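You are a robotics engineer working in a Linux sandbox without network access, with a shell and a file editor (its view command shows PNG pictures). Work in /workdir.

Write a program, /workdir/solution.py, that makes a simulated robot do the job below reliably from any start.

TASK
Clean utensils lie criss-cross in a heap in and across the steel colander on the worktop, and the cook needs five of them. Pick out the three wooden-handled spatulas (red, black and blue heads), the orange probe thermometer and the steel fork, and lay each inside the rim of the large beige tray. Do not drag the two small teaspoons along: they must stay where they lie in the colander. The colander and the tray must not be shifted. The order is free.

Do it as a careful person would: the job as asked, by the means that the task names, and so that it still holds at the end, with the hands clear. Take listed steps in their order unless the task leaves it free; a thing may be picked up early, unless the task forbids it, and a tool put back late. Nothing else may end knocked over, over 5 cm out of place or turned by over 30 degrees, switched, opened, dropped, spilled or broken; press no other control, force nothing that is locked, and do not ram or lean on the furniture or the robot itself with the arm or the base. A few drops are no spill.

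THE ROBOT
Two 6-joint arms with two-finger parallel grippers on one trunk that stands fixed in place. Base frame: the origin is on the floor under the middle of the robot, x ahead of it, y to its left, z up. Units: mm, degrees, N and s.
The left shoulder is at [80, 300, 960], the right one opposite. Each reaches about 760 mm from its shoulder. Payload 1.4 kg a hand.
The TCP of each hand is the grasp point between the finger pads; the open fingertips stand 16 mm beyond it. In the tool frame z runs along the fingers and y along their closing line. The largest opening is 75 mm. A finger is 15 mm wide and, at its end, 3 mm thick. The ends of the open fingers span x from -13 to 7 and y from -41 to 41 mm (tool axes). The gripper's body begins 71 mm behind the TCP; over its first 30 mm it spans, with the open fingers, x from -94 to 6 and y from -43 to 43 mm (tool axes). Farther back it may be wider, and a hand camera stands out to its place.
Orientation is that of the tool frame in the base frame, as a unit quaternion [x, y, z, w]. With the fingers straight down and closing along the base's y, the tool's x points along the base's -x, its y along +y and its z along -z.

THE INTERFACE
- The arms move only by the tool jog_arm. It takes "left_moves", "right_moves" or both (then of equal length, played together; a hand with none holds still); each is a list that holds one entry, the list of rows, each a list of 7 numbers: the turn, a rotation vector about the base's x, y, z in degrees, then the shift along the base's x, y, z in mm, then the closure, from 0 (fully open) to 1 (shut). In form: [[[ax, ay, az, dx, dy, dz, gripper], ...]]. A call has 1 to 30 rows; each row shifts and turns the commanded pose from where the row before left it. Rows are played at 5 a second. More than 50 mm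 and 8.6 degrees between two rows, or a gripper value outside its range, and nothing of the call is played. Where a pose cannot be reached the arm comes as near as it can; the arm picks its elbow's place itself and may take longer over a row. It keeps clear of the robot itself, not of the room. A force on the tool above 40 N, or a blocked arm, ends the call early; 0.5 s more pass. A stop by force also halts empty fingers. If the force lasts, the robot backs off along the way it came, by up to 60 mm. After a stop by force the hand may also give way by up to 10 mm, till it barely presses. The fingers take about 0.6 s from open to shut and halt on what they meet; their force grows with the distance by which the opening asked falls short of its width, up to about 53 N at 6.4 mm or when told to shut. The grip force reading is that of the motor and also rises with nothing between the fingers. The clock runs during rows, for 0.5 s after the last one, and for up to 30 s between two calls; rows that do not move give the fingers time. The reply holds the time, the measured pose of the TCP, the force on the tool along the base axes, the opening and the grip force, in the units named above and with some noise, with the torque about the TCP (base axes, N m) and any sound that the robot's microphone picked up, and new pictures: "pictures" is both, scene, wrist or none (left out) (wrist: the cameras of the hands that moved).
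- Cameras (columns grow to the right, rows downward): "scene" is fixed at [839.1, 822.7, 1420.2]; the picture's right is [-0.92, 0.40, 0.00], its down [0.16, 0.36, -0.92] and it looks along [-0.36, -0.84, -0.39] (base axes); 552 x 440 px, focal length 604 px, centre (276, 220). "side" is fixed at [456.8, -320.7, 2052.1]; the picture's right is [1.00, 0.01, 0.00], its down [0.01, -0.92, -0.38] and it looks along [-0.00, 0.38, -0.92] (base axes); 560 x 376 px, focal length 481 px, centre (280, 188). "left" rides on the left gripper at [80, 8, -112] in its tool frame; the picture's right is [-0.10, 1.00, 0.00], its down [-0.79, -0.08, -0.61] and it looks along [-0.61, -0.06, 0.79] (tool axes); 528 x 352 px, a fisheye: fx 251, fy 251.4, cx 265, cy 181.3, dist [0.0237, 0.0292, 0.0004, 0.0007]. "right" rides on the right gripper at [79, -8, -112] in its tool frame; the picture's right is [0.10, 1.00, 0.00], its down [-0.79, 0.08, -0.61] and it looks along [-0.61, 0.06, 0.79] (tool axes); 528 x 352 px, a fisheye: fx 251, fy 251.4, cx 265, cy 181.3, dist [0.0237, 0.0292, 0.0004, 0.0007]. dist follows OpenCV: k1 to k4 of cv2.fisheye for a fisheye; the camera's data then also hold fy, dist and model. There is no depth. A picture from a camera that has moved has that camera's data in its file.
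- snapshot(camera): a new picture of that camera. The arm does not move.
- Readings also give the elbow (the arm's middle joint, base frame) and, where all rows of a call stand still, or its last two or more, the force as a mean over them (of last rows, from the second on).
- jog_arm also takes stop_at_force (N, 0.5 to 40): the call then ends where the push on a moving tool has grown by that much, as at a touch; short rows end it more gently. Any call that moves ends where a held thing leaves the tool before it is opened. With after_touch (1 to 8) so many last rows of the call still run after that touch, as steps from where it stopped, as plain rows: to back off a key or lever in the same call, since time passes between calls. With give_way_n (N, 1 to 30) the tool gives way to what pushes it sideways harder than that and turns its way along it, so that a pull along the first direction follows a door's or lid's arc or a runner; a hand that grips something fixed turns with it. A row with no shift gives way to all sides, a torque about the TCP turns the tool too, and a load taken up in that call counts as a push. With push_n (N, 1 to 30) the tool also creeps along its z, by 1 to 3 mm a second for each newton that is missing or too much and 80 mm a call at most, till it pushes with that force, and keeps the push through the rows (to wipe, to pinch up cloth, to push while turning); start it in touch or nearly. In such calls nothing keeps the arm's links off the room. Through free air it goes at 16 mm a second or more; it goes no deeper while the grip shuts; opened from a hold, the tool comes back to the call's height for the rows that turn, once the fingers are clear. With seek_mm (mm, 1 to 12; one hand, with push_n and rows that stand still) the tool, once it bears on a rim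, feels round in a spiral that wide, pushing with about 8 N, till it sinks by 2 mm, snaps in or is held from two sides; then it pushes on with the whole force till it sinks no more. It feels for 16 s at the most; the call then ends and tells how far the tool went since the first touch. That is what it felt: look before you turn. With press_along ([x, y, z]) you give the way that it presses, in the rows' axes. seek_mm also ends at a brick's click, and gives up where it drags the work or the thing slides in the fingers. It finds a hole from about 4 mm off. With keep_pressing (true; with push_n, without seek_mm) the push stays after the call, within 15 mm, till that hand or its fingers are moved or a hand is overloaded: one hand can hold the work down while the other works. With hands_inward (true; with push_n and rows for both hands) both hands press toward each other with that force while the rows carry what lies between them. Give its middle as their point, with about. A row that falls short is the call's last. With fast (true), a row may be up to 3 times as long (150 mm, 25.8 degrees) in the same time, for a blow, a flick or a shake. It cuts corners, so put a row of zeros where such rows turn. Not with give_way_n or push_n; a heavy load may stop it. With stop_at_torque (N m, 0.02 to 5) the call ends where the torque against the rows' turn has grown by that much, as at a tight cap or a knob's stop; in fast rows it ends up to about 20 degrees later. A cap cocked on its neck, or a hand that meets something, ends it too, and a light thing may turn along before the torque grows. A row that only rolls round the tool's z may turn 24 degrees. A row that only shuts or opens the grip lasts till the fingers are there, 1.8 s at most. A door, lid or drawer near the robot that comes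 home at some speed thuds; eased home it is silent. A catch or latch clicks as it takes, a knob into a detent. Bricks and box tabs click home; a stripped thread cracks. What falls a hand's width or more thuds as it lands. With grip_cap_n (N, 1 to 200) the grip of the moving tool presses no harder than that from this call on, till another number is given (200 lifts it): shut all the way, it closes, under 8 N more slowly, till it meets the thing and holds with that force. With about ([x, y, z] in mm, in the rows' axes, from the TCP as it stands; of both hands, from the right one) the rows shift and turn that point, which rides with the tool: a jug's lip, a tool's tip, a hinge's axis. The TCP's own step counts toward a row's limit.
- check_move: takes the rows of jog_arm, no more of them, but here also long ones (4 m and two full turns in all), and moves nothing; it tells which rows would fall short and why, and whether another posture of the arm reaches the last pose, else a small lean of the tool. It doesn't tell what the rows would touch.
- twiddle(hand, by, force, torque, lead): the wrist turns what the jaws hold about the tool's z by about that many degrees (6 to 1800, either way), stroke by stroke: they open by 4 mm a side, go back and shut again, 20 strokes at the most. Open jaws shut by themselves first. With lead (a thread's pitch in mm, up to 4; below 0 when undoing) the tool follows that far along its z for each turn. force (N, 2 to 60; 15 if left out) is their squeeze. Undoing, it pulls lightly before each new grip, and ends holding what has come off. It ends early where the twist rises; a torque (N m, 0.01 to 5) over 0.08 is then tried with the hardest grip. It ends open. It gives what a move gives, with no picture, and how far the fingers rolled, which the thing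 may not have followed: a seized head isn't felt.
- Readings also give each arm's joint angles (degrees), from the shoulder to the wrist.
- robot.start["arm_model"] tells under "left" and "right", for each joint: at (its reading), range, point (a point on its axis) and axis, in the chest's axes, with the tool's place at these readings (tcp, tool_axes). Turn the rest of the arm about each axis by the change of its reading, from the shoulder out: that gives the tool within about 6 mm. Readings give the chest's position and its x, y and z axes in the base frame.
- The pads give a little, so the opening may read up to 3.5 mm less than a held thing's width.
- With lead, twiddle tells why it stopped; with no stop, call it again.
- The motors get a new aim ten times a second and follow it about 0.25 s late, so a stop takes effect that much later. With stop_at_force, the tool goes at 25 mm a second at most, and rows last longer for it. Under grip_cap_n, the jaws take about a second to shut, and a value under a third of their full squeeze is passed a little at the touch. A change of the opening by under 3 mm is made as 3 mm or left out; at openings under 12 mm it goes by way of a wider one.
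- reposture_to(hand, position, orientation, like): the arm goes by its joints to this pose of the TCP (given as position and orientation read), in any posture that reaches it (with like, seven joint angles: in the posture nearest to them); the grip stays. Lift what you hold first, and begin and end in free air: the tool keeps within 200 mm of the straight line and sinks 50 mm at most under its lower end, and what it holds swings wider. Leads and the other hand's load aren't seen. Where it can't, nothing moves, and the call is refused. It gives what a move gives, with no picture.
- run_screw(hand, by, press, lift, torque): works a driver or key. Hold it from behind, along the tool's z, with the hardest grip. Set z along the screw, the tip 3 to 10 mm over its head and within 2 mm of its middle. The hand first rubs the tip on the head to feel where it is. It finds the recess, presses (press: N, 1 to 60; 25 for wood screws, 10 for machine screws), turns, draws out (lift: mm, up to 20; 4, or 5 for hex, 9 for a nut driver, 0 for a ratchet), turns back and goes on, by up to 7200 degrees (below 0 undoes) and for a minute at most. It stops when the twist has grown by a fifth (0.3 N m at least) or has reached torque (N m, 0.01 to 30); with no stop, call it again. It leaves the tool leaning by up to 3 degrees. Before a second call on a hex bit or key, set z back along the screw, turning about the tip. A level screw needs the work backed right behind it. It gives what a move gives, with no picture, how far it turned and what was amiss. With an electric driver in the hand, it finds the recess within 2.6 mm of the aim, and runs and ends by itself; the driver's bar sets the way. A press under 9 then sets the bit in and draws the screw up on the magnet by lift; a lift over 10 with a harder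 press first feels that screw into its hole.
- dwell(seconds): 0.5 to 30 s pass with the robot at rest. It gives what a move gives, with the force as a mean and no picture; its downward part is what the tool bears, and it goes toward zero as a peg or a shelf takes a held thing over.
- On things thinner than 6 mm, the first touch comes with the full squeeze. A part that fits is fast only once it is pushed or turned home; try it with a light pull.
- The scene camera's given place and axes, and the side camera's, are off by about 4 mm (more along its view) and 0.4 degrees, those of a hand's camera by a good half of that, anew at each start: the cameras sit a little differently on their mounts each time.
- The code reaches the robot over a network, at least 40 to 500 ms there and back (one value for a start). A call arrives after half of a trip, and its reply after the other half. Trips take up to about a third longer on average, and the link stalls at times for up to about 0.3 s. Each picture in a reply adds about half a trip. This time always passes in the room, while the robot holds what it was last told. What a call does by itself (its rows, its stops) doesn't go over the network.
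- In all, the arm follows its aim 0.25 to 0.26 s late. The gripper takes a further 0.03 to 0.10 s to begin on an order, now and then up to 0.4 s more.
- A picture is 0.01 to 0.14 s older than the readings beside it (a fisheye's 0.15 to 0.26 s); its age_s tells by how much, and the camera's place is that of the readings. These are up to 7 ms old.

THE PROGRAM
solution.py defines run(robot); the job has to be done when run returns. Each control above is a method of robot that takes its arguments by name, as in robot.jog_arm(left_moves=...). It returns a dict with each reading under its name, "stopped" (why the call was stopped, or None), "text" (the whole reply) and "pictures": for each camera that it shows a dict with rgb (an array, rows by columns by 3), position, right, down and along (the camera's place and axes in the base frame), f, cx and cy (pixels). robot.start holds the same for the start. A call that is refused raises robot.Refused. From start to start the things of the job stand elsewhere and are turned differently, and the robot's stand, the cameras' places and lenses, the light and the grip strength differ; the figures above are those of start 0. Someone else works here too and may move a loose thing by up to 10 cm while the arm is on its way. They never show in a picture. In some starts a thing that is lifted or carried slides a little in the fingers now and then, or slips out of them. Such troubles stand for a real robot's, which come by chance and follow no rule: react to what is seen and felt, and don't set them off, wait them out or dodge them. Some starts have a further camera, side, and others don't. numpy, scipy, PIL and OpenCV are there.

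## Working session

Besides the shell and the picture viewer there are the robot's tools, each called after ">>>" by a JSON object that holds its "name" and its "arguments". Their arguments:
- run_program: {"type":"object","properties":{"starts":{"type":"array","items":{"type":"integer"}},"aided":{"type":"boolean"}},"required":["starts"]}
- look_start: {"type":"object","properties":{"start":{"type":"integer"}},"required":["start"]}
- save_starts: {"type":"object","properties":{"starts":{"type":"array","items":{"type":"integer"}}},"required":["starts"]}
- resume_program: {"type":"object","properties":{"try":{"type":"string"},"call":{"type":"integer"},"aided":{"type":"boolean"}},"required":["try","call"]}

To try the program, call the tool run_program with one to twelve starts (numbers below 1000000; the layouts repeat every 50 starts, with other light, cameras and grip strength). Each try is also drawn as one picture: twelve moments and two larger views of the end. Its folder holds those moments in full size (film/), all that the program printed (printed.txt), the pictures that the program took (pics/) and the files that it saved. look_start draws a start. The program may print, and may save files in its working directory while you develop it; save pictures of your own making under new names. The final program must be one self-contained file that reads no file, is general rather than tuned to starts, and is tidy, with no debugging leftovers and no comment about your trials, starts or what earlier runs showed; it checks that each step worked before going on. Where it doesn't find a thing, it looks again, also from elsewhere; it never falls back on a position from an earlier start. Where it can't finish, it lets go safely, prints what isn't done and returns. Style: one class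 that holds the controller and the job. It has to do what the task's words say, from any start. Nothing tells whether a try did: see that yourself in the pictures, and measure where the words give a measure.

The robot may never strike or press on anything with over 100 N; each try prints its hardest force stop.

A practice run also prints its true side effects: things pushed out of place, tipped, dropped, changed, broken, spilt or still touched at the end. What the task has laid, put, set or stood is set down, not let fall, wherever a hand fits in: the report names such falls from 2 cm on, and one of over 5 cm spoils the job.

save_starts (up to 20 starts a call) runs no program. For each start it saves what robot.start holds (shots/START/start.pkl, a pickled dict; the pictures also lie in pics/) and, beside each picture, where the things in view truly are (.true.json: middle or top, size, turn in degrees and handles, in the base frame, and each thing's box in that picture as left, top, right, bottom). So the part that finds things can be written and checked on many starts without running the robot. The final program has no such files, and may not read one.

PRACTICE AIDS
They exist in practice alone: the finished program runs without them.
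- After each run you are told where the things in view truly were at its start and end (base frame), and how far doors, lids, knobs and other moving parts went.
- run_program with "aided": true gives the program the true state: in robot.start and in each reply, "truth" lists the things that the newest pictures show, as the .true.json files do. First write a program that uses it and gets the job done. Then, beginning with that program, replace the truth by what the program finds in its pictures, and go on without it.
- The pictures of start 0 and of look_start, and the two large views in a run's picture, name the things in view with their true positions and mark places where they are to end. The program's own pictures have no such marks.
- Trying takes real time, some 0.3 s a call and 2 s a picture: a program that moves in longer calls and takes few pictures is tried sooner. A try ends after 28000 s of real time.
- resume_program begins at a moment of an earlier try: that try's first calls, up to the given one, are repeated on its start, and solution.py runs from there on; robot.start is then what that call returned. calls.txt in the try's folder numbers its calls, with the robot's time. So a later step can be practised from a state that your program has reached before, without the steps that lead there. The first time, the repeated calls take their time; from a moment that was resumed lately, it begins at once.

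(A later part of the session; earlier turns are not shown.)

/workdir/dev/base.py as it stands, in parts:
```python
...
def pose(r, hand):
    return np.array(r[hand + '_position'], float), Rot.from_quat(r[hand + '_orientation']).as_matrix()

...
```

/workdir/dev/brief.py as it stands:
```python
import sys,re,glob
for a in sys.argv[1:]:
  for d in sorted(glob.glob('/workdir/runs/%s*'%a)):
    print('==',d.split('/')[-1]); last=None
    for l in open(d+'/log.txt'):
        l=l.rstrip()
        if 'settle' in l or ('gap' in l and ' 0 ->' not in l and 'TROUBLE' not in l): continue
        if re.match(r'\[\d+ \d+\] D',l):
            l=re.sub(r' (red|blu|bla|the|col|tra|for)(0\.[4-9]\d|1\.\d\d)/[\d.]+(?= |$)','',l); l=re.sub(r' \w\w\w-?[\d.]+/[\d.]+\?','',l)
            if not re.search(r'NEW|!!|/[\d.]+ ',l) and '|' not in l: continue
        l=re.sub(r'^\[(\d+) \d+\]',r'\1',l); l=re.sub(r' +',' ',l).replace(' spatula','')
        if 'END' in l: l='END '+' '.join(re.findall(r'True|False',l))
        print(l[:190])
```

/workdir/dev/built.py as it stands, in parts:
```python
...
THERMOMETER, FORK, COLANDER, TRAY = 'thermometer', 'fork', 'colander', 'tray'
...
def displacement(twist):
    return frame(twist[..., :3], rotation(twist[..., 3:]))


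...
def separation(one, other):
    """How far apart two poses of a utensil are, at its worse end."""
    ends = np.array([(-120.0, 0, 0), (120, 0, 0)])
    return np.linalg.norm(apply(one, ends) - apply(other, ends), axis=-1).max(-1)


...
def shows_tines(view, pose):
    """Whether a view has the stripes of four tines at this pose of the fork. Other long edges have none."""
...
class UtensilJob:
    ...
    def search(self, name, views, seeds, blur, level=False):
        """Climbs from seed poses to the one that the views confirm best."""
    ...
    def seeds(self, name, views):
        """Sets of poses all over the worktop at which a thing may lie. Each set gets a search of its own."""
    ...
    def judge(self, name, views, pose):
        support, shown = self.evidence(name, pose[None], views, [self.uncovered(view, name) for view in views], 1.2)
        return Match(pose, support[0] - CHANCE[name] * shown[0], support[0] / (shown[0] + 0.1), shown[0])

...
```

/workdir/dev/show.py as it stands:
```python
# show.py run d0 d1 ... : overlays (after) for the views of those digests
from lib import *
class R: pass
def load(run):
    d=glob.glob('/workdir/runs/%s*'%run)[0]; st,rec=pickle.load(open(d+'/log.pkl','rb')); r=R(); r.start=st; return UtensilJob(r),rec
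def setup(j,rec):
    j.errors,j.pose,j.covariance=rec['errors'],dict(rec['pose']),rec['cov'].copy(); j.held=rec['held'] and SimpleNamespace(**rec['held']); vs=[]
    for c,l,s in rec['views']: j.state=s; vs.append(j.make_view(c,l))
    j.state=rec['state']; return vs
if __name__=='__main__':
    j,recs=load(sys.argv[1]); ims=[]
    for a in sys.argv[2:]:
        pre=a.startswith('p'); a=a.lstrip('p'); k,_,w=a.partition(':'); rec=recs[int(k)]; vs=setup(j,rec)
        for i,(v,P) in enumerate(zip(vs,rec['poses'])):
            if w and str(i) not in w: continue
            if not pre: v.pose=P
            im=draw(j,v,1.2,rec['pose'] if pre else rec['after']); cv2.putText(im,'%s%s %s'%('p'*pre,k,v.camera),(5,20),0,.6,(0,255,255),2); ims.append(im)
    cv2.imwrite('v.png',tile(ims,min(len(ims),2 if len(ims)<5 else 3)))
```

>>> {"name": "run_program", "arguments": {"starts": [312,313,316,317,338,342,349,373]}}

```text
start 312: the program ran to its end; ended at 608 s after 321 calls; force stops 0; side effects: none; picture: runs/027_start312/film.png
truly, at the start (base frame, mm): silicone spatula middle [517.0, 160.0, 1084.0], turned 40.0 degrees; serving tray middle [505.0, -188.0, 924.0], turned 0.0 degrees; turner middle [521.0, 157.0, 1072.0], turned 130.0 degrees; dough scraper middle [517.0, 155.0, 1063.0], turned 80.0 degrees; probe thermometer middle [520.0, 161.0, 1048.0], turned 40.0 degrees; fork middle [498.0, 173.0, 996.0], turned 142.0 degrees; thermometer button middle [448.0, 101.0, 1059.0], slid to -0.0 (shut 0.0, open 4.0); colander middle [518.0, 160.0, 988.0], turned 0.0 degrees; teaspoon middle [520.0, 161.0, 953.0], turned 20.0 degrees; granite board middle [558.0, 228.0, 918.0], turned 0.0 degrees; dishwasher program dial middle [373.0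, -425.0, 777.0], turned to 0.0 degrees (shut 0.0, open 240.0); dishwasher power button middle [382.0, -366.0, 771.0], slid to -0.0 (shut 0.0, open 2.0); washing machine program dial middle [431.0, 152.0, 776.0], turned to -0.0 degrees (shut 0.0, open 315.0); teaspoon middle [608.0, 160.0, 930.0], turned 110.0 degrees; washing machine soap drawer middle [522.0, 330.0, 770.0], slid to 0.0 (shut 0.0, open 200.0); dishwasher start button middle [382.0, -704.0, 771.0], slid to -0.0 (shut 0.0, open 2.0)
truly, at the end (base frame, mm): silicone spatula middle [506.0, -269.0, 919.0], turned 0.0 degrees; serving tray middle [505.0, -188.0, 924.0], turned 0.0 degrees; turner middle [505.0, -114.0, 919.0], turned -179.0 degrees; dough scraper middle [507.0, -192.0, 919.0], turned -1.0 degrees; probe thermometer middle [477.0, -233.0, 923.0], turned 0.0 degrees; fork middle [460.0, -165.0, 916.0], turned 180.0 degrees; thermometer button middle [383.0, -234.0, 935.0], slid to -0.0 (shut 0.0, open 4.0); colander middle [518.0, 160.0, 988.0], turned 0.0 degrees
truly, parts that move: thermometer button slides from 0 (shut) to 4 (open) mm: -0 at the start, -0 to -0 on the way, -0 at the end; dishwasher program dial turns from 0 (shut) to 240 (open) degrees: 0 at the start, 0 to 0 on the way, 0 at the end; dishwasher power button slides from 0 (shut) to 2 (open) mm: -0 at the start, -0 to -0 on the way, -0 at the end; washing machine program dial turns from 0 (shut) to 315 (open) degrees: -0 at the start, -0 to -0 on the way, -0 at the end; washing machine soap drawer slides from 0 (shut) to 200 (open) mm: 0 at the start, 0 to 0 on the way, 0 at the end; dishwasher start button slides from 0 (shut) to 2 (open) mm: -0 at the start, -0 to -0 on the way, -0 at the end; washing machine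 start button slides from 0 (shut) to 2 (open) mm: -0 at the start, -0 to -0 on the way, -0 at the end; washing machine power button slides from 0 (shut) to 2 (open) mm: -0 at the start, -0 to -0 on the way, -0 at the end
All five utensils lie on the tray.

start 313: the program ran to its end; ended at 681 s after 331 calls; force stops 0; side effects: none; picture: runs/027_start313/film.png
truly, at the start (base frame, mm): silicone spatula middle [567.0, 145.0, 1085.0], turned 40.0 degrees; serving tray middle [505.0, -138.0, 924.0], turned 0.0 degrees; turner middle [573.0, 143.0, 1072.0], turned 130.0 degrees; dough scraper middle [569.0, 141.0, 1063.0], turned 80.0 degrees; probe thermometer middle [572.0, 147.0, 1048.0], turned 40.0 degrees; fork middle [550.0, 159.0, 996.0], turned 142.0 degrees; dishwasher program dial middle [373.0, -375.0, 777.0], turned to 0.0 degrees (shut 0.0, open 240.0); dishwasher power button middle [382.0, -316.0, 771.0], slid to -0.0 (shut 0.0, open 2.0); washing machine program dial middle [431.0, 202.0, 776.0], turned to -0.0 degrees (shut 0.0, open 315.0); washing machine soap drawer middle [522.0, 380.0, 770.0], slid to 0.0 (shut 0.0, open 200.0); washing machine power button middle [439.0, 49.0, 760.0], slid to -0.0 (shut 0.0, open 2.0); dishwasher start button middle [382.0, -654.0, 771.0], slid to -0.0 (shut 0.0, open 2.0); colander middle [570.0, 146.0, 988.0], turned 0.0 degrees; granite board middle [610.0, 214.0, 918.0], turned 0.0 degrees; teaspoon middle [572.0, 147.0, 953.0], turned 20.0 degrees; thermometer button middle [500.0, 87.0, 1059.0], slid to -0.0 (shut 0.0, open 4.0)
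truly, at the end (base frame, mm): silicone spatula middle [505.0, -221.0, 919.0], turned 0.0 degrees; serving tray middle [505.0, -138.0, 924.0], turned 0.0 degrees; turner middle [504.0, -64.0, 919.0], turned 180.0 degrees; dough scraper middle [508.0, -139.0, 919.0], turned -1.0 degrees; probe thermometer middle [477.0, -185.0, 923.0], turned -1.0 degrees; fork middle [464.0, -111.0, 916.0], turned 180.0 degrees; thermometer button middle [383.0, -183.0, 935.0], slid to -0.0 (shut 0.0, open 4.0)
truly, parts that move: dishwasher program dial turns from 0 (shut) to 240 (open) degrees: 0 at the start, 0 to 0 on the way, 0 at the end; dishwasher power button slides from 0 (shut) to 2 (open) mm: -0 at the start, -0 to -0 on the way, -0 at the end; washing machine program dial turns from 0 (shut) to 315 (open) degrees: -0 at the start, -0 to -0 on the way, -0 at the end; washing machine soap drawer slides from 0 (shut) to 200 (open) mm: 0 at the start, 0 to 0 on the way, 0 at the end; washing machine power button slides from 0 (shut) to 2 (open) mm: -0 at the start, -0 to -0 on the way, -0 at the end; dishwasher start button slides from 0 (shut) to 2 (open) mm: -0 at the start, -0 to -0 on the way, -0 at the end; thermometer button slides from 0 (shut) to 4 (open) mm: -0 at the start, -0 to -0 on the way, -0 at the end; washing machine start button slides from 0 (shut) to 2 (open) mm: -0 at the start, -0 to -0 on the way, -0 at the end
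All five utensils lie on the tray.

start 316: the program ran to its end; ended at 618 s after 346 calls; force stops 0; side effects: none; picture: runs/027_start316/film.png
truly, at the start (base frame, mm): silicone spatula middle [565.0, 209.0, 1085.0], turned 40.0 degrees; serving tray middle [605.0, -138.0, 924.0], turned 0.0 degrees; turner middle [570.0, 207.0, 1072.0], turned 130.0 degrees; dough scraper middle [566.0, 205.0, 1063.0], turned 80.0 degrees; probe thermometer middle [569.0, 211.0, 1048.0], turned 40.0 degrees; fork middle [547.0, 223.0, 996.0], turned 142.0 degrees; dishwasher power button middle [482.0, -316.0, 771.0], slid to -0.0 (shut 0.0, open 2.0); dishwasher program dial middle [473.0, -375.0, 777.0], turned to 0.0 degrees (shut 0.0, open 240.0); washing machine program dial middle [531.0, 202.0, 776.0], turned to -0.0 degrees (shut 0.0, open 315.0); colander middle [567.0, 210.0, 988.0], turned 0.0 degrees; teaspoon middle [569.0, 211.0, 953.0], turned 20.0 degrees; thermometer button middle [497.0, 151.0, 1059.0], slid to -0.0 (shut 0.0, open 4.0); granite board middle [607.0, 278.0, 918.0], turned 0.0 degrees; washing machine soap drawer middle [622.0, 380.0, 770.0], slid to 0.0 (shut 0.0, open 200.0); teaspoon middle [657.0, 210.0, 930.0], turned 110.0 degrees; washing machine start button middle [539.0, -56.0, 760.0], slid to -0.0 (shut 0.0, open 2.0)
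truly, at the end (base frame, mm): silicone spatula middle [603.0, -218.0, 919.0], turned 1.0 degrees; serving tray middle [605.0, -138.0, 924.0], turned 0.0 degrees; turner middle [603.0, -62.0, 919.0], turned -179.0 degrees; dough scraper middle [604.0, -139.0, 919.0], turned 0.0 degrees; probe thermometer middle [576.0, -176.0, 923.0], turned 2.0 degrees; fork middle [648.0, -93.0, 916.0], turned 0.0 degrees
truly, parts that move: dishwasher power button slides from 0 (shut) to 2 (open) mm: -0 at the start, -0 to -0 on the way, -0 at the end; dishwasher program dial turns from 0 (shut) to 240 (open) degrees: 0 at the start, 0 to 0 on the way, 0 at the end; washing machine program dial turns from 0 (shut) to 315 (open) degrees: -0 at the start, -0 to -0 on the way, -0 at the end; thermometer button slides from 0 (shut) to 4 (open) mm: -0 at the start, -0 to -0 on the way, -0 at the end; washing machine soap drawer slides from 0 (shut) to 200 (open) mm: 0 at the start, 0 to 0 on the way, 0 at the end; washing machine start button slides from 0 (shut) to 2 (open) mm: -0 at the start, -0 to -0 on the way, -0 at the end; dishwasher start button slides from 0 (shut) to 2 (open) mm: -0 at the start, -0 to -0 on the way, -0 at the end; washing machine power button slides from 0 (shut) to 2 (open) mm: -0 at the start, -0 to -0 on the way, -0 at the end
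All five utensils lie on the tray.

start 317: the program ran to its end; ended at 690 s after 311 calls; force stops 0; side effects: none; picture: runs/027_start317/film.png
truly, at the start (base frame, mm): silicone spatula middle [567.0, 112.0, 1085.0], turned 40.0 degrees; serving tray middle [505.0, -188.0, 924.0], turned 0.0 degrees; turner middle [573.0, 110.0, 1072.0], turned 130.0 degrees; dough scraper middle [569.0, 108.0, 1063.0], turned 80.0 degrees; probe thermometer middle [572.0, 114.0, 1048.0], turned 40.0 degrees; fork middle [550.0, 126.0, 996.0], turned 142.0 degrees; dishwasher program dial middle [373.0, -425.0, 777.0], turned to 0.0 degrees (shut 0.0, open 240.0); dishwasher power button middle [382.0, -366.0, 771.0], slid to -0.0 (shut 0.0, open 2.0); thermometer button middle [500.0, 54.0, 1059.0], slid to -0.0 (shut 0.0, open 4.0); washing machine program dial middle [431.0, 152.0, 776.0], turned to -0.0 degrees (shut 0.0, open 315.0); colander middle [570.0, 113.0, 988.0], turned 0.0 degrees; teaspoon middle [572.0, 114.0, 953.0], turned 20.0 degrees; washing machine soap drawer middle [522.0, 330.0, 770.0], slid to 0.0 (shut 0.0, open 200.0); granite board middle [610.0, 181.0, 918.0], turned 0.0 degrees; dishwasher start button middle [382.0, -704.0, 771.0], slid to -0.0 (shut 0.0, open 2.0); teaspoon middle [660.0, 113.0, 930.0], turned 110.0 degrees
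truly, at the end (base frame, mm): silicone spatula middle [506.0, -270.0, 919.0], turned 0.0 degrees; serving tray middle [505.0, -188.0, 924.0], turned 0.0 degrees; turner middle [506.0, -114.0, 919.0], turned 180.0 degrees; dough scraper middle [505.0, -189.0, 919.0], turned 0.0 degrees; probe thermometer middle [478.0, -228.0, 923.0], turned 0.0 degrees; fork middle [462.0, -163.0, 916.0], turned 178.0 degrees; thermometer button middle [384.0, -229.0, 935.0], slid to -0.0 (shut 0.0, open 4.0)
truly, parts that move: dishwasher program dial turns from 0 (shut) to 240 (open) degrees: 0 at the start, 0 to 0 on the way, 0 at the end; dishwasher power button slides from 0 (shut) to 2 (open) mm: -0 at the start, -0 to -0 on the way, -0 at the end; thermometer button slides from 0 (shut) to 4 (open) mm: -0 at the start, -0 to -0 on the way, -0 at the end; washing machine program dial turns from 0 (shut) to 315 (open) degrees: -0 at the start, -0 to -0 on the way, -0 at the end; washing machine soap drawer slides from 0 (shut) to 200 (open) mm: 0 at the start, 0 to 0 on the way, 0 at the end; dishwasher start button slides from 0 (shut) to 2 (open) mm: -0 at the start, -0 to -0 on the way, -0 at the end; washing machine start button slides from 0 (shut) to 2 (open) mm: -0 at the start, -0 to -0 on the way, -0 at the end; washing machine power button slides from 0 (shut) to 2 (open) mm: -0 at the start, -0 to -0 on the way, -0 at the end
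All five utensils lie on the tray.

start 338: the program ran to its end; ended at 715 s after 353 calls; force stops 0; side effects: none; picture: runs/027_start338/film.png
truly, at the start (base frame, mm): silicone spatula middle [508.0, 159.0, 1085.0], turned 40.0 degrees; serving tray middle [505.0, -188.0, 924.0], turned 0.0 degrees; turner middle [513.0, 157.0, 1072.0], turned 130.0 degrees; dough scraper middle [509.0, 155.0, 1063.0], turned 80.0 degrees; probe thermometer middle [512.0, 161.0, 1048.0], turned 40.0 degrees; fork middle [490.0, 173.0, 996.0], turned 142.0 degrees; thermometer button middle [440.0, 101.0, 1059.0], slid to -0.0 (shut 0.0, open 4.0); colander middle [510.0, 160.0, 988.0], turned 0.0 degrees; teaspoon middle [512.0, 161.0, 953.0], turned 20.0 degrees; granite board middle [550.0, 228.0, 918.0], turned 0.0 degrees; dishwasher program dial middle [373.0, -425.0, 777.0], turned to 0.0 degrees (shut 0.0, open 240.0); dishwasher power button middle [382.0, -366.0, 771.0], slid to -0.0 (shut 0.0, open 2.0); washing machine program dial middle [431.0, 152.0, 776.0], turned to -0.0 degrees (shut 0.0, open 315.0); teaspoon middle [600.0, 160.0, 930.0], turned 110.0 degrees; washing machine soap drawer middle [522.0, 330.0, 770.0], slid to 0.0 (shut 0.0, open 200.0); dishwasher start button middle [382.0, -704.0, 771.0], slid to -0.0 (shut 0.0, open 2.0)
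truly, at the end (base frame, mm): silicone spatula middle [503.0, -269.0, 919.0], turned 0.0 degrees; serving tray middle [505.0, -188.0, 924.0], turned 0.0 degrees; turner middle [507.0, -114.0, 919.0], turned -180.0 degrees; dough scraper middle [506.0, -190.0, 919.0], turned 0.0 degrees; probe thermometer middle [478.0, -230.0, 923.0], turned 0.0 degrees; fork middle [461.0, -161.0, 916.0], turned 179.0 degrees; thermometer button middle [384.0, -229.0, 935.0], slid to -0.0 (shut 0.0, open 4.0)
truly, parts that move: thermometer button slides from 0 (shut) to 4 (open) mm: -0 at the start, -0 to -0 on the way, -0 at the end; dishwasher program dial turns from 0 (shut) to 240 (open) degrees: 0 at the start, 0 to 0 on the way, 0 at the end; dishwasher power button slides from 0 (shut) to 2 (open) mm: -0 at the start, -0 to -0 on the way, -0 at the end; washing machine program dial turns from 0 (shut) to 315 (open) degrees: -0 at the start, -0 to -0 on the way, -0 at the end; washing machine soap drawer slides from 0 (shut) to 200 (open) mm: 0 at the start, 0 to 0 on the way, 0 at the end; dishwasher start button slides from 0 (shut) to 2 (open) mm: -0 at the start, -0 to -0 on the way, -0 at the end; washing machine start button slides from 0 (shut) to 2 (open) mm: -0 at the start, -0 to -0 on the way, -0 at the end; washing machine power button slides from 0 (shut) to 2 (open) mm: -0 at the start, -0 to -0 on the way, -0 at the end
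Setback: the left arm was stopped: stopped in row 8 (left hand): the held thing left the tool; the commanded pose is now the measured one
All five utensils lie on the tray.

start 342: the program ran to its end; ended at 681 s after 341 calls; force stops 0; side effects: none; picture: runs/027_start342/film.png
truly, at the start (base frame, mm): silicone spatula middle [616.0, 110.0, 1084.0], turned 40.0 degrees; serving tray middle [505.0, -238.0, 924.0], turned 0.0 degrees; turner middle [620.0, 107.0, 1072.0], turned 130.0 degrees; dough scraper middle [616.0, 105.0, 1063.0], turned 80.0 degrees; probe thermometer middle [619.0, 111.0, 1048.0], turned 40.0 degrees; fork middle [597.0, 123.0, 996.0], turned 142.0 degrees; dishwasher program dial middle [373.0, -475.0, 777.0], turned to 0.0 degrees (shut 0.0, open 240.0); dishwasher power button middle [382.0, -416.0, 771.0], slid to -0.0 (shut 0.0, open 2.0); washing machine soap drawer middle [522.0, 280.0, 770.0], slid to 0.0 (shut 0.0, open 200.0); washing machine program dial middle [431.0, 102.0, 776.0], turned to -0.0 degrees (shut 0.0, open 315.0); thermometer button middle [547.0, 51.0, 1059.0], slid to -0.0 (shut 0.0, open 4.0); colander middle [617.0, 110.0, 988.0], turned 0.0 degrees; teaspoon middle [619.0, 111.0, 953.0], turned 20.0 degrees; granite board middle [657.0, 178.0, 918.0], turned 0.0 degrees; dishwasher start button middle [382.0, -754.0, 771.0], slid to -0.0 (shut 0.0, open 2.0); teaspoon middle [707.0, 110.0, 930.0], turned 110.0 degrees
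truly, at the end (base frame, mm): silicone spatula middle [509.0, -320.0, 919.0], turned 0.0 degrees; serving tray middle [506.0, -238.0, 924.0], turned 0.0 degrees; turner middle [505.0, -165.0, 919.0], turned 179.0 degrees; dough scraper middle [508.0, -240.0, 919.0], turned 0.0 degrees; probe thermometer middle [482.0, -281.0, 923.0], turned 2.0 degrees; fork middle [468.0, -210.0, 916.0], turned 1.0 degrees; thermometer button middle [388.0, -283.0, 935.0], slid to -0.0 (shut 0.0, open 4.0)
truly, parts that move: dishwasher program dial turns from 0 (shut) to 240 (open) degrees: 0 at the start, 0 to 0 on the way, 0 at the end; dishwasher power button slides from 0 (shut) to 2 (open) mm: -0 at the start, -0 to -0 on the way, -0 at the end; washing machine soap drawer slides from 0 (shut) to 200 (open) mm: 0 at the start, 0 to 0 on the way, 0 at the end; washing machine program dial turns from 0 (shut) to 315 (open) degrees: -0 at the start, -0 to -0 on the way, -0 at the end; thermometer button slides from 0 (shut) to 4 (open) mm: -0 at the start, -0 to -0 on the way, -0 at the end; dishwasher start button slides from 0 (shut) to 2 (open) mm: -0 at the start, -0 to -0 on the way, -0 at the end; kitchen spray trigger turns from 0 (shut) to 22 (open) degrees: -0 at the start, -0 to -0 on the way, -0 at the end; washing machine start button slides from 0 (shut) to 2 (open) mm: -0 at the start, -0 to -0 on the way, -0 at the end
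All five utensils lie on the tray.

start 349: the program ran to its end; ended at 529 s after 315 calls; force stops 0; side effects: none; picture: runs/027_start349/film.png
truly, at the start (base frame, mm): silicone spatula middle [470.0, 209.0, 1085.0], turned 40.0 degrees; serving tray middle [505.0, -138.0, 924.0], turned 0.0 degrees; turner middle [475.0, 207.0, 1072.0], turned 130.0 degrees; dough scraper middle [471.0, 205.0, 1063.0], turned 80.0 degrees; probe thermometer middle [474.0, 211.0, 1048.0], turned 40.0 degrees; fork middle [452.0, 223.0, 996.0], turned 142.0 degrees; dishwasher program dial middle [373.0, -375.0, 777.0], turned to 0.0 degrees (shut 0.0, open 240.0); dishwasher power button middle [382.0, -316.0, 771.0], slid to -0.0 (shut 0.0, open 2.0); granite board middle [512.0, 278.0, 918.0], turned 0.0 degrees; washing machine program dial middle [431.0, 202.0, 776.0], turned to -0.0 degrees (shut 0.0, open 315.0); colander middle [472.0, 210.0, 988.0], turned 0.0 degrees; washing machine soap drawer middle [522.0, 380.0, 770.0], slid to 0.0 (shut 0.0, open 200.0); teaspoon middle [474.0, 211.0, 953.0], turned 20.0 degrees; thermometer button middle [402.0, 151.0, 1059.0], slid to -0.0 (shut 0.0, open 4.0); teaspoon middle [562.0, 210.0, 930.0], turned 110.0 degrees; dishwasher start button middle [382.0, -654.0, 771.0], slid to -0.0 (shut 0.0, open 2.0)
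truly, at the end (base frame, mm): silicone spatula middle [505.0, -220.0, 919.0], turned 0.0 degrees; serving tray middle [505.0, -139.0, 924.0], turned 0.0 degrees; turner middle [507.0, -65.0, 919.0], turned -179.0 degrees; dough scraper middle [505.0, -140.0, 919.0], turned -1.0 degrees; probe thermometer middle [477.0, -183.0, 923.0], turned 0.0 degrees; fork middle [546.0, -97.0, 916.0], turned 179.0 degrees; colander middle [472.0, 210.0, 988.0], turned 0.0 degrees; teaspoon middle [474.0, 211.0, 953.0], turned 20.0 degrees; granite board middle [512.0, 278.0, 918.0], turned 0.0 degrees
truly, parts that move: dishwasher program dial turns from 0 (shut) to 240 (open) degrees: 0 at the start, 0 to 0 on the way, 0 at the end; dishwasher power button slides from 0 (shut) to 2 (open) mm: -0 at the start, -0 to -0 on the way, -0 at the end; washing machine program dial turns from 0 (shut) to 315 (open) degrees: -0 at the start, -0 to -0 on the way, -0 at the end; washing machine soap drawer slides from 0 (shut) to 200 (open) mm: 0 at the start, 0 to 0 on the way, 0 at the end; thermometer button slides from 0 (shut) to 4 (open) mm: -0 at the start, -0 to -0 on the way, -0 at the end; dishwasher start button slides from 0 (shut) to 2 (open) mm: -0 at the start, -0 to -0 on the way, -0 at the end; washing machine start button slides from 0 (shut) to 2 (open) mm: -0 at the start, -0 to -0 on the way, -0 at the end; washing machine power button slides from 0 (shut) to 2 (open) mm: -0 at the start, -0 to -0 on the way, -0 at the end
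All five utensils lie on the tray.

start 373: the program ran to its end; ended at 659 s after 332 calls; force stops 0; side effects: none; picture: runs/027_start373/film.png
truly, at the start (base frame, mm): silicone spatula middle [407.0, 210.0, 1085.0], turned 40.0 degrees; serving tray middle [455.0, -138.0, 924.0], turned 0.0 degrees; turner middle [412.0, 207.0, 1072.0], turned 130.0 degrees; dough scraper middle [408.0, 205.0, 1063.0], turned 80.0 degrees; probe thermometer middle [411.0, 211.0, 1048.0], turned 40.0 degrees; fork middle [389.0, 223.0, 996.0], turned 142.0 degrees; dishwasher program dial middle [323.0, -375.0, 777.0], turned to 0.0 degrees (shut 0.0, open 240.0); granite board middle [449.0, 278.0, 918.0], turned 0.0 degrees; dishwasher power button middle [332.0, -316.0, 771.0], slid to -0.0 (shut 0.0, open 2.0); colander middle [409.0, 210.0, 988.0], turned 0.0 degrees; teaspoon middle [411.0, 211.0, 953.0], turned 20.0 degrees; thermometer button middle [339.0, 151.0, 1059.0], slid to -0.0 (shut 0.0, open 4.0); dishwasher start button middle [332.0, -654.0, 771.0], slid to -0.0 (shut 0.0, open 2.0); washing machine soap drawer middle [472.0, 380.0, 770.0], slid to 0.0 (shut 0.0, open 200.0); teaspoon middle [499.0, 210.0, 930.0], turned 110.0 degrees; washing machine program dial middle [381.0, 202.0, 776.0], turned to -0.0 degrees (shut 0.0, open 315.0)
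truly, at the end (base frame, mm): silicone spatula middle [456.0, -216.0, 919.0], turned 1.0 degrees; serving tray middle [455.0, -138.0, 924.0], turned 0.0 degrees; turner middle [453.0, -60.0, 919.0], turned -179.0 degrees; dough scraper middle [455.0, -137.0, 919.0], turned 0.0 degrees; probe thermometer middle [483.0, -179.0, 923.0], turned -1.0 degrees; fork middle [411.0, -110.0, 916.0], turned 179.0 degrees; colander middle [408.0, 210.0, 988.0], turned -1.0 degrees; teaspoon middle [410.0, 210.0, 953.0], turned 19.0 degrees; thermometer button middle [389.0, -177.0, 935.0], slid to -0.0 (shut 0.0, open 4.0); granite board middle [449.0, 278.0, 918.0], turned 0.0 degrees
truly, parts that move: dishwasher program dial turns from 0 (shut) to 240 (open) degrees: 0 at the start, 0 to 0 on the way, 0 at the end; dishwasher power button slides from 0 (shut) to 2 (open) mm: -0 at the start, -0 to -0 on the way, -0 at the end; thermometer button slides from 0 (shut) to 4 (open) mm: -0 at the start, -0 to -0 on the way, -0 at the end; dishwasher start button slides from 0 (shut) to 2 (open) mm: -0 at the start, -0 to -0 on the way, -0 at the end; washing machine soap drawer slides from 0 (shut) to 200 (open) mm: 0 at the start, 0 to 0 on the way, 0 at the end; washing machine program dial turns from 0 (shut) to 315 (open) degrees: -0 at the start, -0 to -0 on the way, -0 at the end
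All five utensils lie on the tray.
```

```bash
cd /workdir/dev; python brief.py 027_start338 | cut -c1-170 | tail -42; echo; for s in 312 313 316 317 342 349 373; do python brief.py 027_start$s | grep -E "==|TAKE|LAY|JOG|NEW|!!|SLIP" | sed -E 's/ off\[[^]]*\]//' | cut -c1-120 | grep -E "==|JOG|!!|SLIP|fork|NEW.*\([0-9]"; done
```

```text
== 027_start338
23 D0 sslrlr red>NEW0.75() blu>NEW0.71() bla>NEW0.67() col>NEW0.65() tra>NEW0.63()
38 D2 lss the>NEW1.01()
39 TAKE red right w 18 cost 5.0 u-54 lean69 roll1 skew0 off[ 0. -1.]
57 gap right 0 -> 17.2 53.6
62 D5 rss pre | u-54 lean69 roll1 skew-0 off[-0.5 -1.8]
67 D6 rss pre | u-55 lean69 roll1 skew-0 off[-0.3 -1.9]
67 LAY cost 2.8 piv 24 h9 [ 0. -80. 0.] -0
71 gap right 0 -> 17.6 8.5
90 TAKE black left w 60 cost 7.4 u97 lean-32 roll-1 skew-0 off[ 0. -0.1]
109 gap left 0 -> 59.2 53.9
114 D11 lss pre | u97 lean-32 roll-2 skew0 off[ 0.5 -0.3]
120 D12 lss pre | u96 lean-36 roll-1 skew0 off[ 0.1 -0.2]
125 D13 lss pre | u95 lean-39 roll-0 skew0 off[ 0.1 -0. ]
126 LAY cost 4.1 piv 0 h12 [-0. 76. 0.] 180
148 TAKE blue right w 18 cost 5.7 u-71 lean63 roll-0 skew0 off[-0. -1.4]
168 gap right 0 -> 17.2 54.1
173 D18 rss pre | u-71 lean63 roll-0 skew-0 off[ 0.3 -0.5]
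178 D19 rss pre | u-71 lean63 roll-0 skew0 off[-0.2 0.6]
178 LAY cost 3.7 piv 16 h7 [0. 0. 0.] -0
182 gap right 0 -> 17.6 8.7
206 D21 llss the>NEW0.87()
207 TAKE thermometer right w 33 cost 1.1 u-73 lean45 roll-0 skew0 off[-0. -1.1]
229 gap right 0 -> 33.2 54.2
234 D24 rss pre | u-74 lean44 roll-0 skew0 off[-1. 0.5]
239 D25 rss pre the0.37/1.2 | u-75 lean45 roll-1 skew-0 off[-0.4 1.5]
239 LAY cost 0.6 piv 0 h5 [-28. -40. -0.] -0
268 D27 lllss for>NEW0.72()
268 TAKE fork left w 10 cost 4.2 u15 lean-47 roll-1 skew1 off[-0. -0.6]
286 gap left 0 -> 9.2 54.1
287 JOG left stopped in row 8 (left hand): the held thing left the tool; the commanded pose is now the measured one [-0.2 -0.5 0.4] ["left joints allow a turn about the t
287 TROUBLE fork the left arm was stopped: stopped in row 8 (left hand): the held thing left the tool; the commanded pose is now the measured one
302 D30 lllss for>NEW0.70()
302 TAKE fork left w 10 cost 4.6 u15 lean-48 roll1 skew-1 off[ 0. -0.8]
319 gap left 0 -> 9.2 53.7
324 D33 lss pre | u15 lean-48 roll-4 skew-1 off[ 0.8 -0.6]
329 D34 lss pre | u16 lean-49 roll-7 skew-0 off[0.2 0. ]
330 LAY cost 6.0 piv 0 h12 [-42. 28. 0.] 180
END True True True True True

== 027_start312
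268 D27 lllss the0.69/1.5>NEW0.95(14) for>NEW0.72()
268 TAKE fork left w 10 cost 4.8 u15 lean-46 roll2 skew0
296 D31 lss the0.60/1.8>NEW0.85(17) pre | u16 lean-46 roll-1 skew-0
== 027_start313
241 D25 lss pre SLIP[ 4. -0. -1. -3. 1. -0.] | u-60 lean47 roll-3 skew0
273 TAKE fork left w 10 cost 5.1 u15 lean-56 roll3 skew1
== 027_start316
225 D23 rss pre SLIP[ 1. 2. 5. -1. -5. 0.] | u-70 lean61 roll1 skew0
230 D24 rss pre SLIP[ 1. -0. 4. 3. -3. -0.] | u-67 lean61 roll-1 skew0
260 TAKE fork left w 10 cost 9.3 u17 lean-55 roll5 skew2
267 D27 lss for0.30/1.4!!
273 D28 lss for0.23/1.3!!
290 TAKE fork right w 10 cost 10.1 u-57 lean40 roll0 skew0 [-76. 37. 166.]
== 027_start317
254 TAKE fork left w 10 cost 7.0 u13 lean-54 roll3 skew3
261 D27 lss for0.23/1.4!!
267 D28 lss for0.16/1.1!!
== 027_start342
261 TAKE fork left w 24 cost 9.2 u44 lean-65 roll0 skew0
275 D28 lss for0.16/0.5!!
289 D30 lss the0.63/1.1>NEW0.67(10) pre for0.09/0.9!! | u44 lean-63 roll1 skew-0
289 TAKE fork right w 10 cost 8.2 u-20 lean40 roll0 skew0 [-120. 155. 160.]
318 D34 rss pre for0.23/0.6!! | u-19 lean39 roll-4 skew-0
== 027_start349
23 D0 sslrlr red>NEW0.70() blu>NEW0.74() bla>NEW0.80() col>NEW0.66() tra!!
264 TAKE fork left w 10 cost 3.7 u14 lean-46 roll1 skew0
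== 027_start373
248 D26 lllss for!!
275 TAKE fork left w 10 cost 1.0 u15 lean-45 roll-0 skew-1
282 D29 lss for0.29/1.5!!
288 D30 lss for0.30/1.2!!
```

```bash
cd /workdir/dev; python brief.py 027_start373 | cut -c1-170; grep -n "settle" /workdir/runs/027_start373/log.txt | cut -c1-150
```

```text
== 027_start373
20 D0 sslrlr red>NEW0.70() blu>NEW0.66() bla>NEW0.77() col>NEW0.70() tra>NEW0.57()
35 D2 lss the>NEW1.00()
36 TAKE red right w 18 cost 4.7 u-75 lean63 roll1 skew0 off[ 0. -1.2]
53 gap right 0 -> 17.3 55.2
58 D5 rss pre | u-74 lean63 roll0 skew-0 off[ 0.1 -2.5]
63 D6 rss pre | u-77 lean63 roll1 skew-1 off[ 0. -2.6]
63 LAY cost 2.4 piv 16 h10 [ 0. -80. 0.] -0
67 gap right 0 -> 17.9 9.0
87 TAKE black left w 18 cost 4.4 u-46 lean-38 roll-4 skew-0 off[ 0.1 -1. ]
104 gap left 0 -> 18.2 55.3
109 D11 lss pre | u-46 lean-38 roll-9 skew0 off[-0.2 -1.9]
114 D12 lss pre | u-45 lean-36 roll-2 skew0 off[-0.7 -1.9]
114 LAY cost 3.9 piv 0 h12 [ 0. 80. 0.] 180
139 TAKE blue right w 18 cost 3.3 u-71 lean47 roll-6 skew0 off[-0.2 -1.6]
158 gap right 0 -> 17.9 55.1
163 D17 rss pre | u-71 lean48 roll-6 skew0 off[-0.4 -0.4]
168 D18 rss pre | u-72 lean48 roll-6 skew0 off[-0.3 0.7]
168 LAY cost 2.3 piv 0 h8 [0. 0. 0.] -0
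191 D20 llss the>NEW0.86()
192 TAKE thermometer right w 33 cost 0.7 u-75 lean42 roll2 skew0 off[ 0. -1.2]
211 gap right 0 -> 33.6 54.5
216 D23 rss pre | u-74 lean42 roll1 skew-0 off[-0.3 -0.6]
221 D24 rss pre | u-75 lean41 roll1 skew0 off[-0.3 0. ]
221 LAY cost 0.4 piv 0 h7 [ 28. -40. 0.] 0
248 D26 lllss for!!
261 D27 rrrss for>NEW0.88()
275 TAKE fork left w 10 cost 1.0 u15 lean-45 roll-0 skew-1 off[ 0. -0.9]
282 D29 lss for0.29/1.5!!
288 D30 lss for0.30/1.2!!
293 gap left 0 -> 9.3 54.8
298 D31 lss pre | u13 lean-47 roll-0 skew0 off[-0.2 -0.4]
304 D32 lss pre for0.35/1.1 | u14 lean-48 roll3 skew0 off[-0.6 1. ]
309 D33 lss pre for0.39/0.8 | u14 lean-48 roll5 skew-0 off[-0.6 0.9]
309 LAY cost 1.5 piv 0 h11 [-42. 28. 0.] 180
END True True True True True
8:[52 359]   settle 3 [-0.  -0.   1.4] [0.1 0.2 0. ] F [2.4, 7.0, 3.5]
13:[65 434]   settle 2 [-0.2 -0.6 -0.1] [0.  0.3 0.1] F [1.5, -0.5, -1.4]
15:[70 461]   settle 2 [-0.1 -1.2 -0.8] [-0.1 -0.  -0.2] F [2.0, 1.2, 3.3]
24:[103 613]   settle 3 [ 0.  -0.2  1.4] [ 0.  -0.1 -0.1] F [0.2, 1.2, 0.6]
29:[116 683]   settle 2 [ 0.2  0.8 -1.2] [-0.  -0.  -0.1] F [5.6, -5.8, 1.1]
30:[118 691]   settle 2 [ 0.4 -1.5 -2.6] [-0.1 -0.1  0. ] F [-8.4, 7.3, -3.4]
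39:[157 898]   settle 4 [ 0.2 -1.1  1.1] [-0.   0.   0.1] F [-4.6, -6.1, -5.0]
44:[170 968]   settle 2 [-0.  -0.6  0.8] [ 0. -0. -0.] F [-0.1, -0.5, 1.4]
45:[172 976]   settle 2 [-0.6  0.1 -1.6] [-0.   0.1  0.1] F [-0.9, 0.9, 1.1]
54:[210 1177]   settle 5 [ 0.1 -0.9 -1.3] [-0.3  0.1 -0.1] F [-4.4, -6.3, -5.5]
59:[223 1259]   settle 2 [-0.5 -0.5 -0.9] [ 0.2 -0.2  0.1] F [0.1, 0.7, 1.2]
60:[225 1266]   settle 2 [-0.9  0.1 -2.2] [-0.1  0.4  0.1] F [-0.3, 0.2, 1.7]
71:[292 1635]   settle 4 [ 0.6 -0.2  1.5] [ 0.1 -0.4  0. ] F [-0.4, 0.6, -1.2]
77:[311 1754]   settle 2 [ 0.5  0.4 -1.5] [-0.1 -0.1  0.1] F [1.9, -3.3, 1.0]
78:[313 1762]   settle 2 [ 0.5  0.1 -0.5] [0.1 0.1 0.1] F [1.3, -3.6, -0.8]
```

```bash
cd /workdir/dev; timeout 200 python show.py 027_start373 26:012 27:012; cat > x11.py <<'EOF'
from show import *
j,recs=load('027_start373')
for k,r in enumerate(recs): print(k,(r['after'][COLANDER]-r['after'][TRAY])[:3,3].round(1),end=' ')
print()
for k in (26,27):
    rec=recs[k]; vs=setup(j,rec); j.spot=rec['post']['spot']
    for v,P in zip(vs,rec['poses']): v.pose=P
    T=recs[28]['after'][FORK]; print(k,j.judge(FORK,vs,T)[1:],[shows_tines(v,T) for v in vs])
    for i in range(3):
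        for s in j.seeds(FORK,vs)[:1]:
            m=j.search(FORK,vs,s,8); print('  ',m[1:],separation(m.pose,T),[shows_tines(v,m.pose) for v in vs])
EOF
timeout 300 python x11.py
```

```text
0 [-45.1 348.5 138.2] 1 [-45.2 348.5 138.3] 2 [-45.4 348.6 138.4] 3 [-45.5 348.6 138.4] 4 [-45.3 348.6 138.3] 5 [-45.2 348.7 138.2] 6 [-45.1 348.7 138.2] 7 [-45.  348.6 138.3] 8 [-45.  348.6 138.3] 9 [-45.  348.8 138.1] 10 [-44.9 348.9 138. ] 11 [-45.  348.9 138. ] 12 [-45.  348.9 138. ] 13 [-45.  348.7 138.2] 14 [-45.2 348.8 138.2] 15 [-45.2 348.7 138.3] 16 [-45.2 348.7 138.3] 17 [-45.  348.6 138.5] 18 [-44.9 348.8 138.2] 19 [-44.9 348.8 138.2] 20 [-44.9 348.8 138.3] 21 [-45.1 348.8 138.3] 22 [-45.  348.8 138.3] 23 [-44.9 348.7 138.3] 24 [-44.9 348.9 138.2] 25 [-44.9 348.8 138.3] 26 [-45.  348.8 138.3] 27 [-45.  348.7 138.5] 28 [-45.1 348.7 138.5] 29 [-45.2 348.8 138.5] 30 [-45.1 348.7 138.4] 31 [-45.3 348.6 138.4] 32 [-45.2 348.7 138.4] 33 [-45.3 348.9 138.4] 34 [-45.3 348.7 138.5] 35 [-45.3 348.6 138.5] 
26 (np.float64(0.632656024526244), np.float64(0.5039779843030868), np.float64(2.8545150501672243)) [np.False_, np.True_, np.False_, np.False_, np.True_]
   (np.float64(0.4420036744824946), np.float64(0.4779625848911597), np.float64(2.6307692307692307)) 34.23566519265558 [np.False_, np.False_, np.False_, np.False_, np.False_]
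   (np.float64(0.4071136985825878), np.float64(0.44465501150928366), np.float64(2.723076923076923)) 31.809232578037452 [np.False_, np.True_, np.False_, np.False_, np.False_]
   (np.float64(0.4062502931442979), np.float64(0.4424547558363917), np.float64(2.765719063545151)) 29.169425757542506 [np.False_, np.True_, np.False_, np.False_, np.False_]
27 (np.float64(0.4868054156793424), np.float64(0.7731848927355738), np.float64(0.8653846153846154)) [np.False_, np.False_, np.False_, np.False_, np.True_]
   (np.float64(0.6069219848465892), np.float64(0.8791574065502689), np.float64(0.9115384615384616)) 15.705055026356769 [np.False_, np.False_, np.False_, np.False_, np.True_]
   (np.float64(0.607179478716108), np.float64(0.8794149697269578), np.float64(0.9115384615384616)) 24.88252319930609 [np.False_, np.False_, np.False_, np.False_, np.True_]
   (np.float64(0.6111315709988294), np.float64(0.8836387128457637), np.float64(0.9115384615384616)) 18.135006070689734 [np.False_, np.False_, np.False_, np.False_, np.True_]
```

View /workdir/dev/v.png

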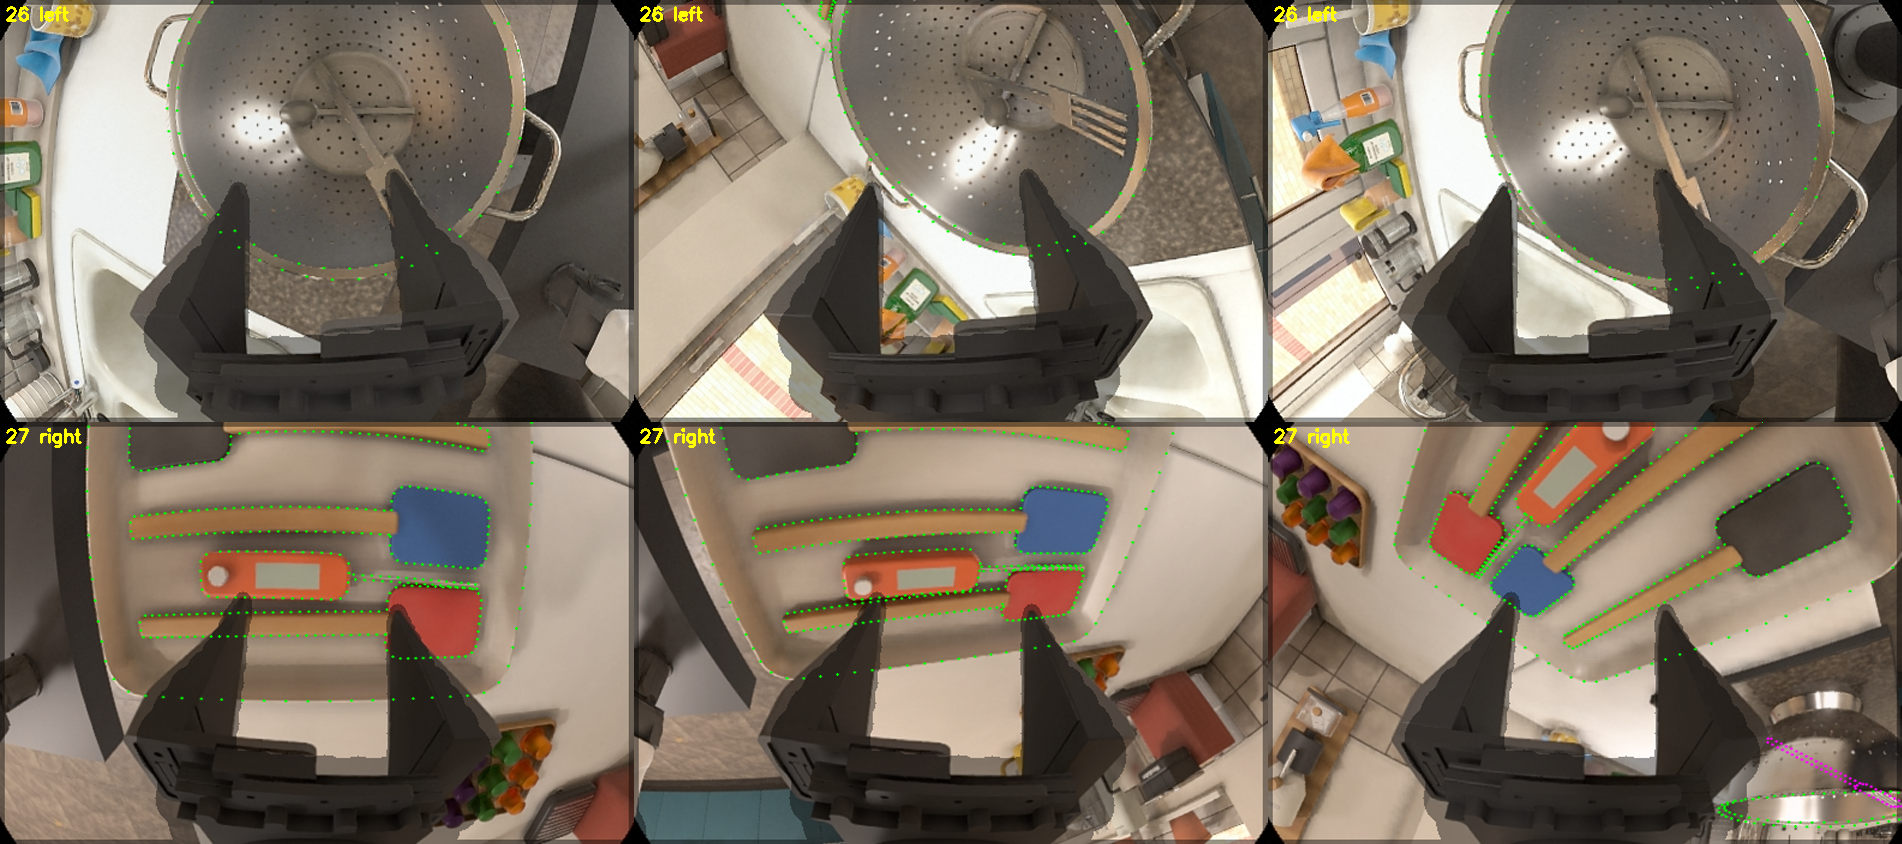

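```bash
cd /workdir/dev; cat > tf7.py <<'EOF'
from show import *
for run in sys.argv[1:]:
    j,recs=load(run); ks=[k for k,r in enumerate(recs) if FORK in r['wanted'] and not r['held']]
    if not ks: continue
    k=ks[0]; kk=next((i for i in range(k,len(recs)) if recs[i]['held'] and recs[i]['held']['name']==FORK),None)
    if kk is None: continue
    rec=recs[k]; vs=setup(j,rec); j.spot=rec['after'][COLANDER][:3,3]; j.pose=dict(rec['after']); j.pose.pop(FORK,None)
    for v,P in zip(vs,rec['poses']): v.pose=P
    if os.environ.get('NS'): vs=[v for v in vs if v.camera!='side']
    T=recs[kk-1]['after'][FORK]; out=[]
    for i in range(3):
        m=j.search(FORK,vs,j.seeds(FORK,vs)[0],8)
        m2=j.search(FORK,vs,m.pose@displacement(j.rng.normal(0,(20,1.5,8,0.15,0.08,0.02),(3000,6))),3)
        out.append(' '.join('%.2f/%.0f%s'%(x.score,separation(x.pose,T),'' if any(shows_tines(v,x.pose) for v in vs) else 'X') for x in (m,m2)))
    print(run[-3:],'T%.2f'%j.judge(FORK,vs,T).score,' | '.join(out),flush=True); del recs,j
EOF
R=$(ls /workdir/runs | grep -E "^(027|025|020)" | grep -v 323); A=$(echo $R | tr ' ' '\n' | awk 'NR%2'); B=$(echo $R | tr ' ' '\n' | awk 'NR%2==0')
(NS=1 timeout 570 python tf7.py $A > o1.txt 2>&1 & NS=1 timeout 570 python tf7.py $B > o2.txt 2>&1; wait); cat o1.txt o2.txt
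```

```text
304 T0.95 1.01/4 1.00/3 | 1.01/3 1.01/3 | 1.02/5 1.00/5
330 T0.50 0.69/7 0.71/7 | 0.72/7 0.69/5 | 0.73/8 0.73/7
339 T0.81 0.88/4 0.84/4 | 0.87/4 0.86/3 | 0.88/3 0.85/4
344 T1.21 1.21/3 1.22/2 | 1.22/2 1.22/2 | 1.21/2 1.22/2
308 T1.36 1.44/6 1.45/6 | 1.44/7 1.46/6 | 1.44/6 1.45/6
314 T0.80 1.02/4 1.01/5 | 1.02/5 1.00/4 | 1.02/5 1.00/5
321 T0.81 0.84/3 0.84/3 | 0.84/2 0.82/3 | 0.84/2 0.83/3
333 T0.79 0.99/5 0.97/5 | 0.96/6 0.99/5 | 0.88/6 0.91/6
343 T0.94 1.20/5 1.20/7 | 1.23/6 1.19/7 | 1.21/8 1.18/5
369 T1.06 1.19/1 1.17/1 | 1.17/3 1.17/1 | 1.19/2 1.17/2
313 T0.99 1.03/3 1.04/2 | 1.04/3 1.04/3 | 1.03/2 1.04/3
317 T0.81 0.97/3 0.94/4 | 0.94/3 0.95/3 | 0.95/3 0.95/3
342 T0.81 0.91/6 0.87/7 | 0.89/5 0.88/5 | 0.89/5 0.88/4
373 T0.38 0.32/42 0.34/43 | 0.33/42 0.33/43 | 0.34/43 0.34/43
319 T1.34 1.41/2 1.35/2 | 1.40/2 1.35/2 | 1.39/2 1.35/2
336 T0.87 1.03/7 1.04/7 | 1.04/6 1.03/8 | 1.03/7 1.00/8
340 T1.11 1.14/2 1.15/2 | 1.14/3 1.15/2 | 1.14/2 1.14/2
346 T1.32 1.41/4 1.39/4 | 1.40/3 1.39/3 | 1.40/3 1.39/3
310 T0.89 0.95/4 0.98/2 | 0.93/5 0.97/6 | 0.96/3 0.98/4
315 T0.21 0.58/7X 0.57/8X | 0.58/9 0.57/9 | 0.58/7X 0.57/10
325 T1.19 1.25/1 1.23/2 | 1.25/2 1.23/2 | 1.23/2 1.23/1
335 T1.28 1.30/2 1.31/2 | 1.29/2 1.32/3 | 1.31/2 1.31/2
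348 T1.28 1.34/2 1.34/2 | 1.33/2 1.33/2 | 1.34/2 1.34/2
312 T1.12 1.17/3 1.17/3 | 1.22/2 1.23/2 | 1.22/2 1.23/2
316 T0.64 0.85/9 0.83/10 | 0.84/10 0.83/9 | 0.85/9 0.83/9
338 T1.13 1.38/5 1.34/6 | 1.38/5 1.33/6 | 1.33/5 1.33/5
349 T1.61 1.72/3 1.70/3 | 1.73/4 1.70/5 | 1.73/2 1.70/4
```

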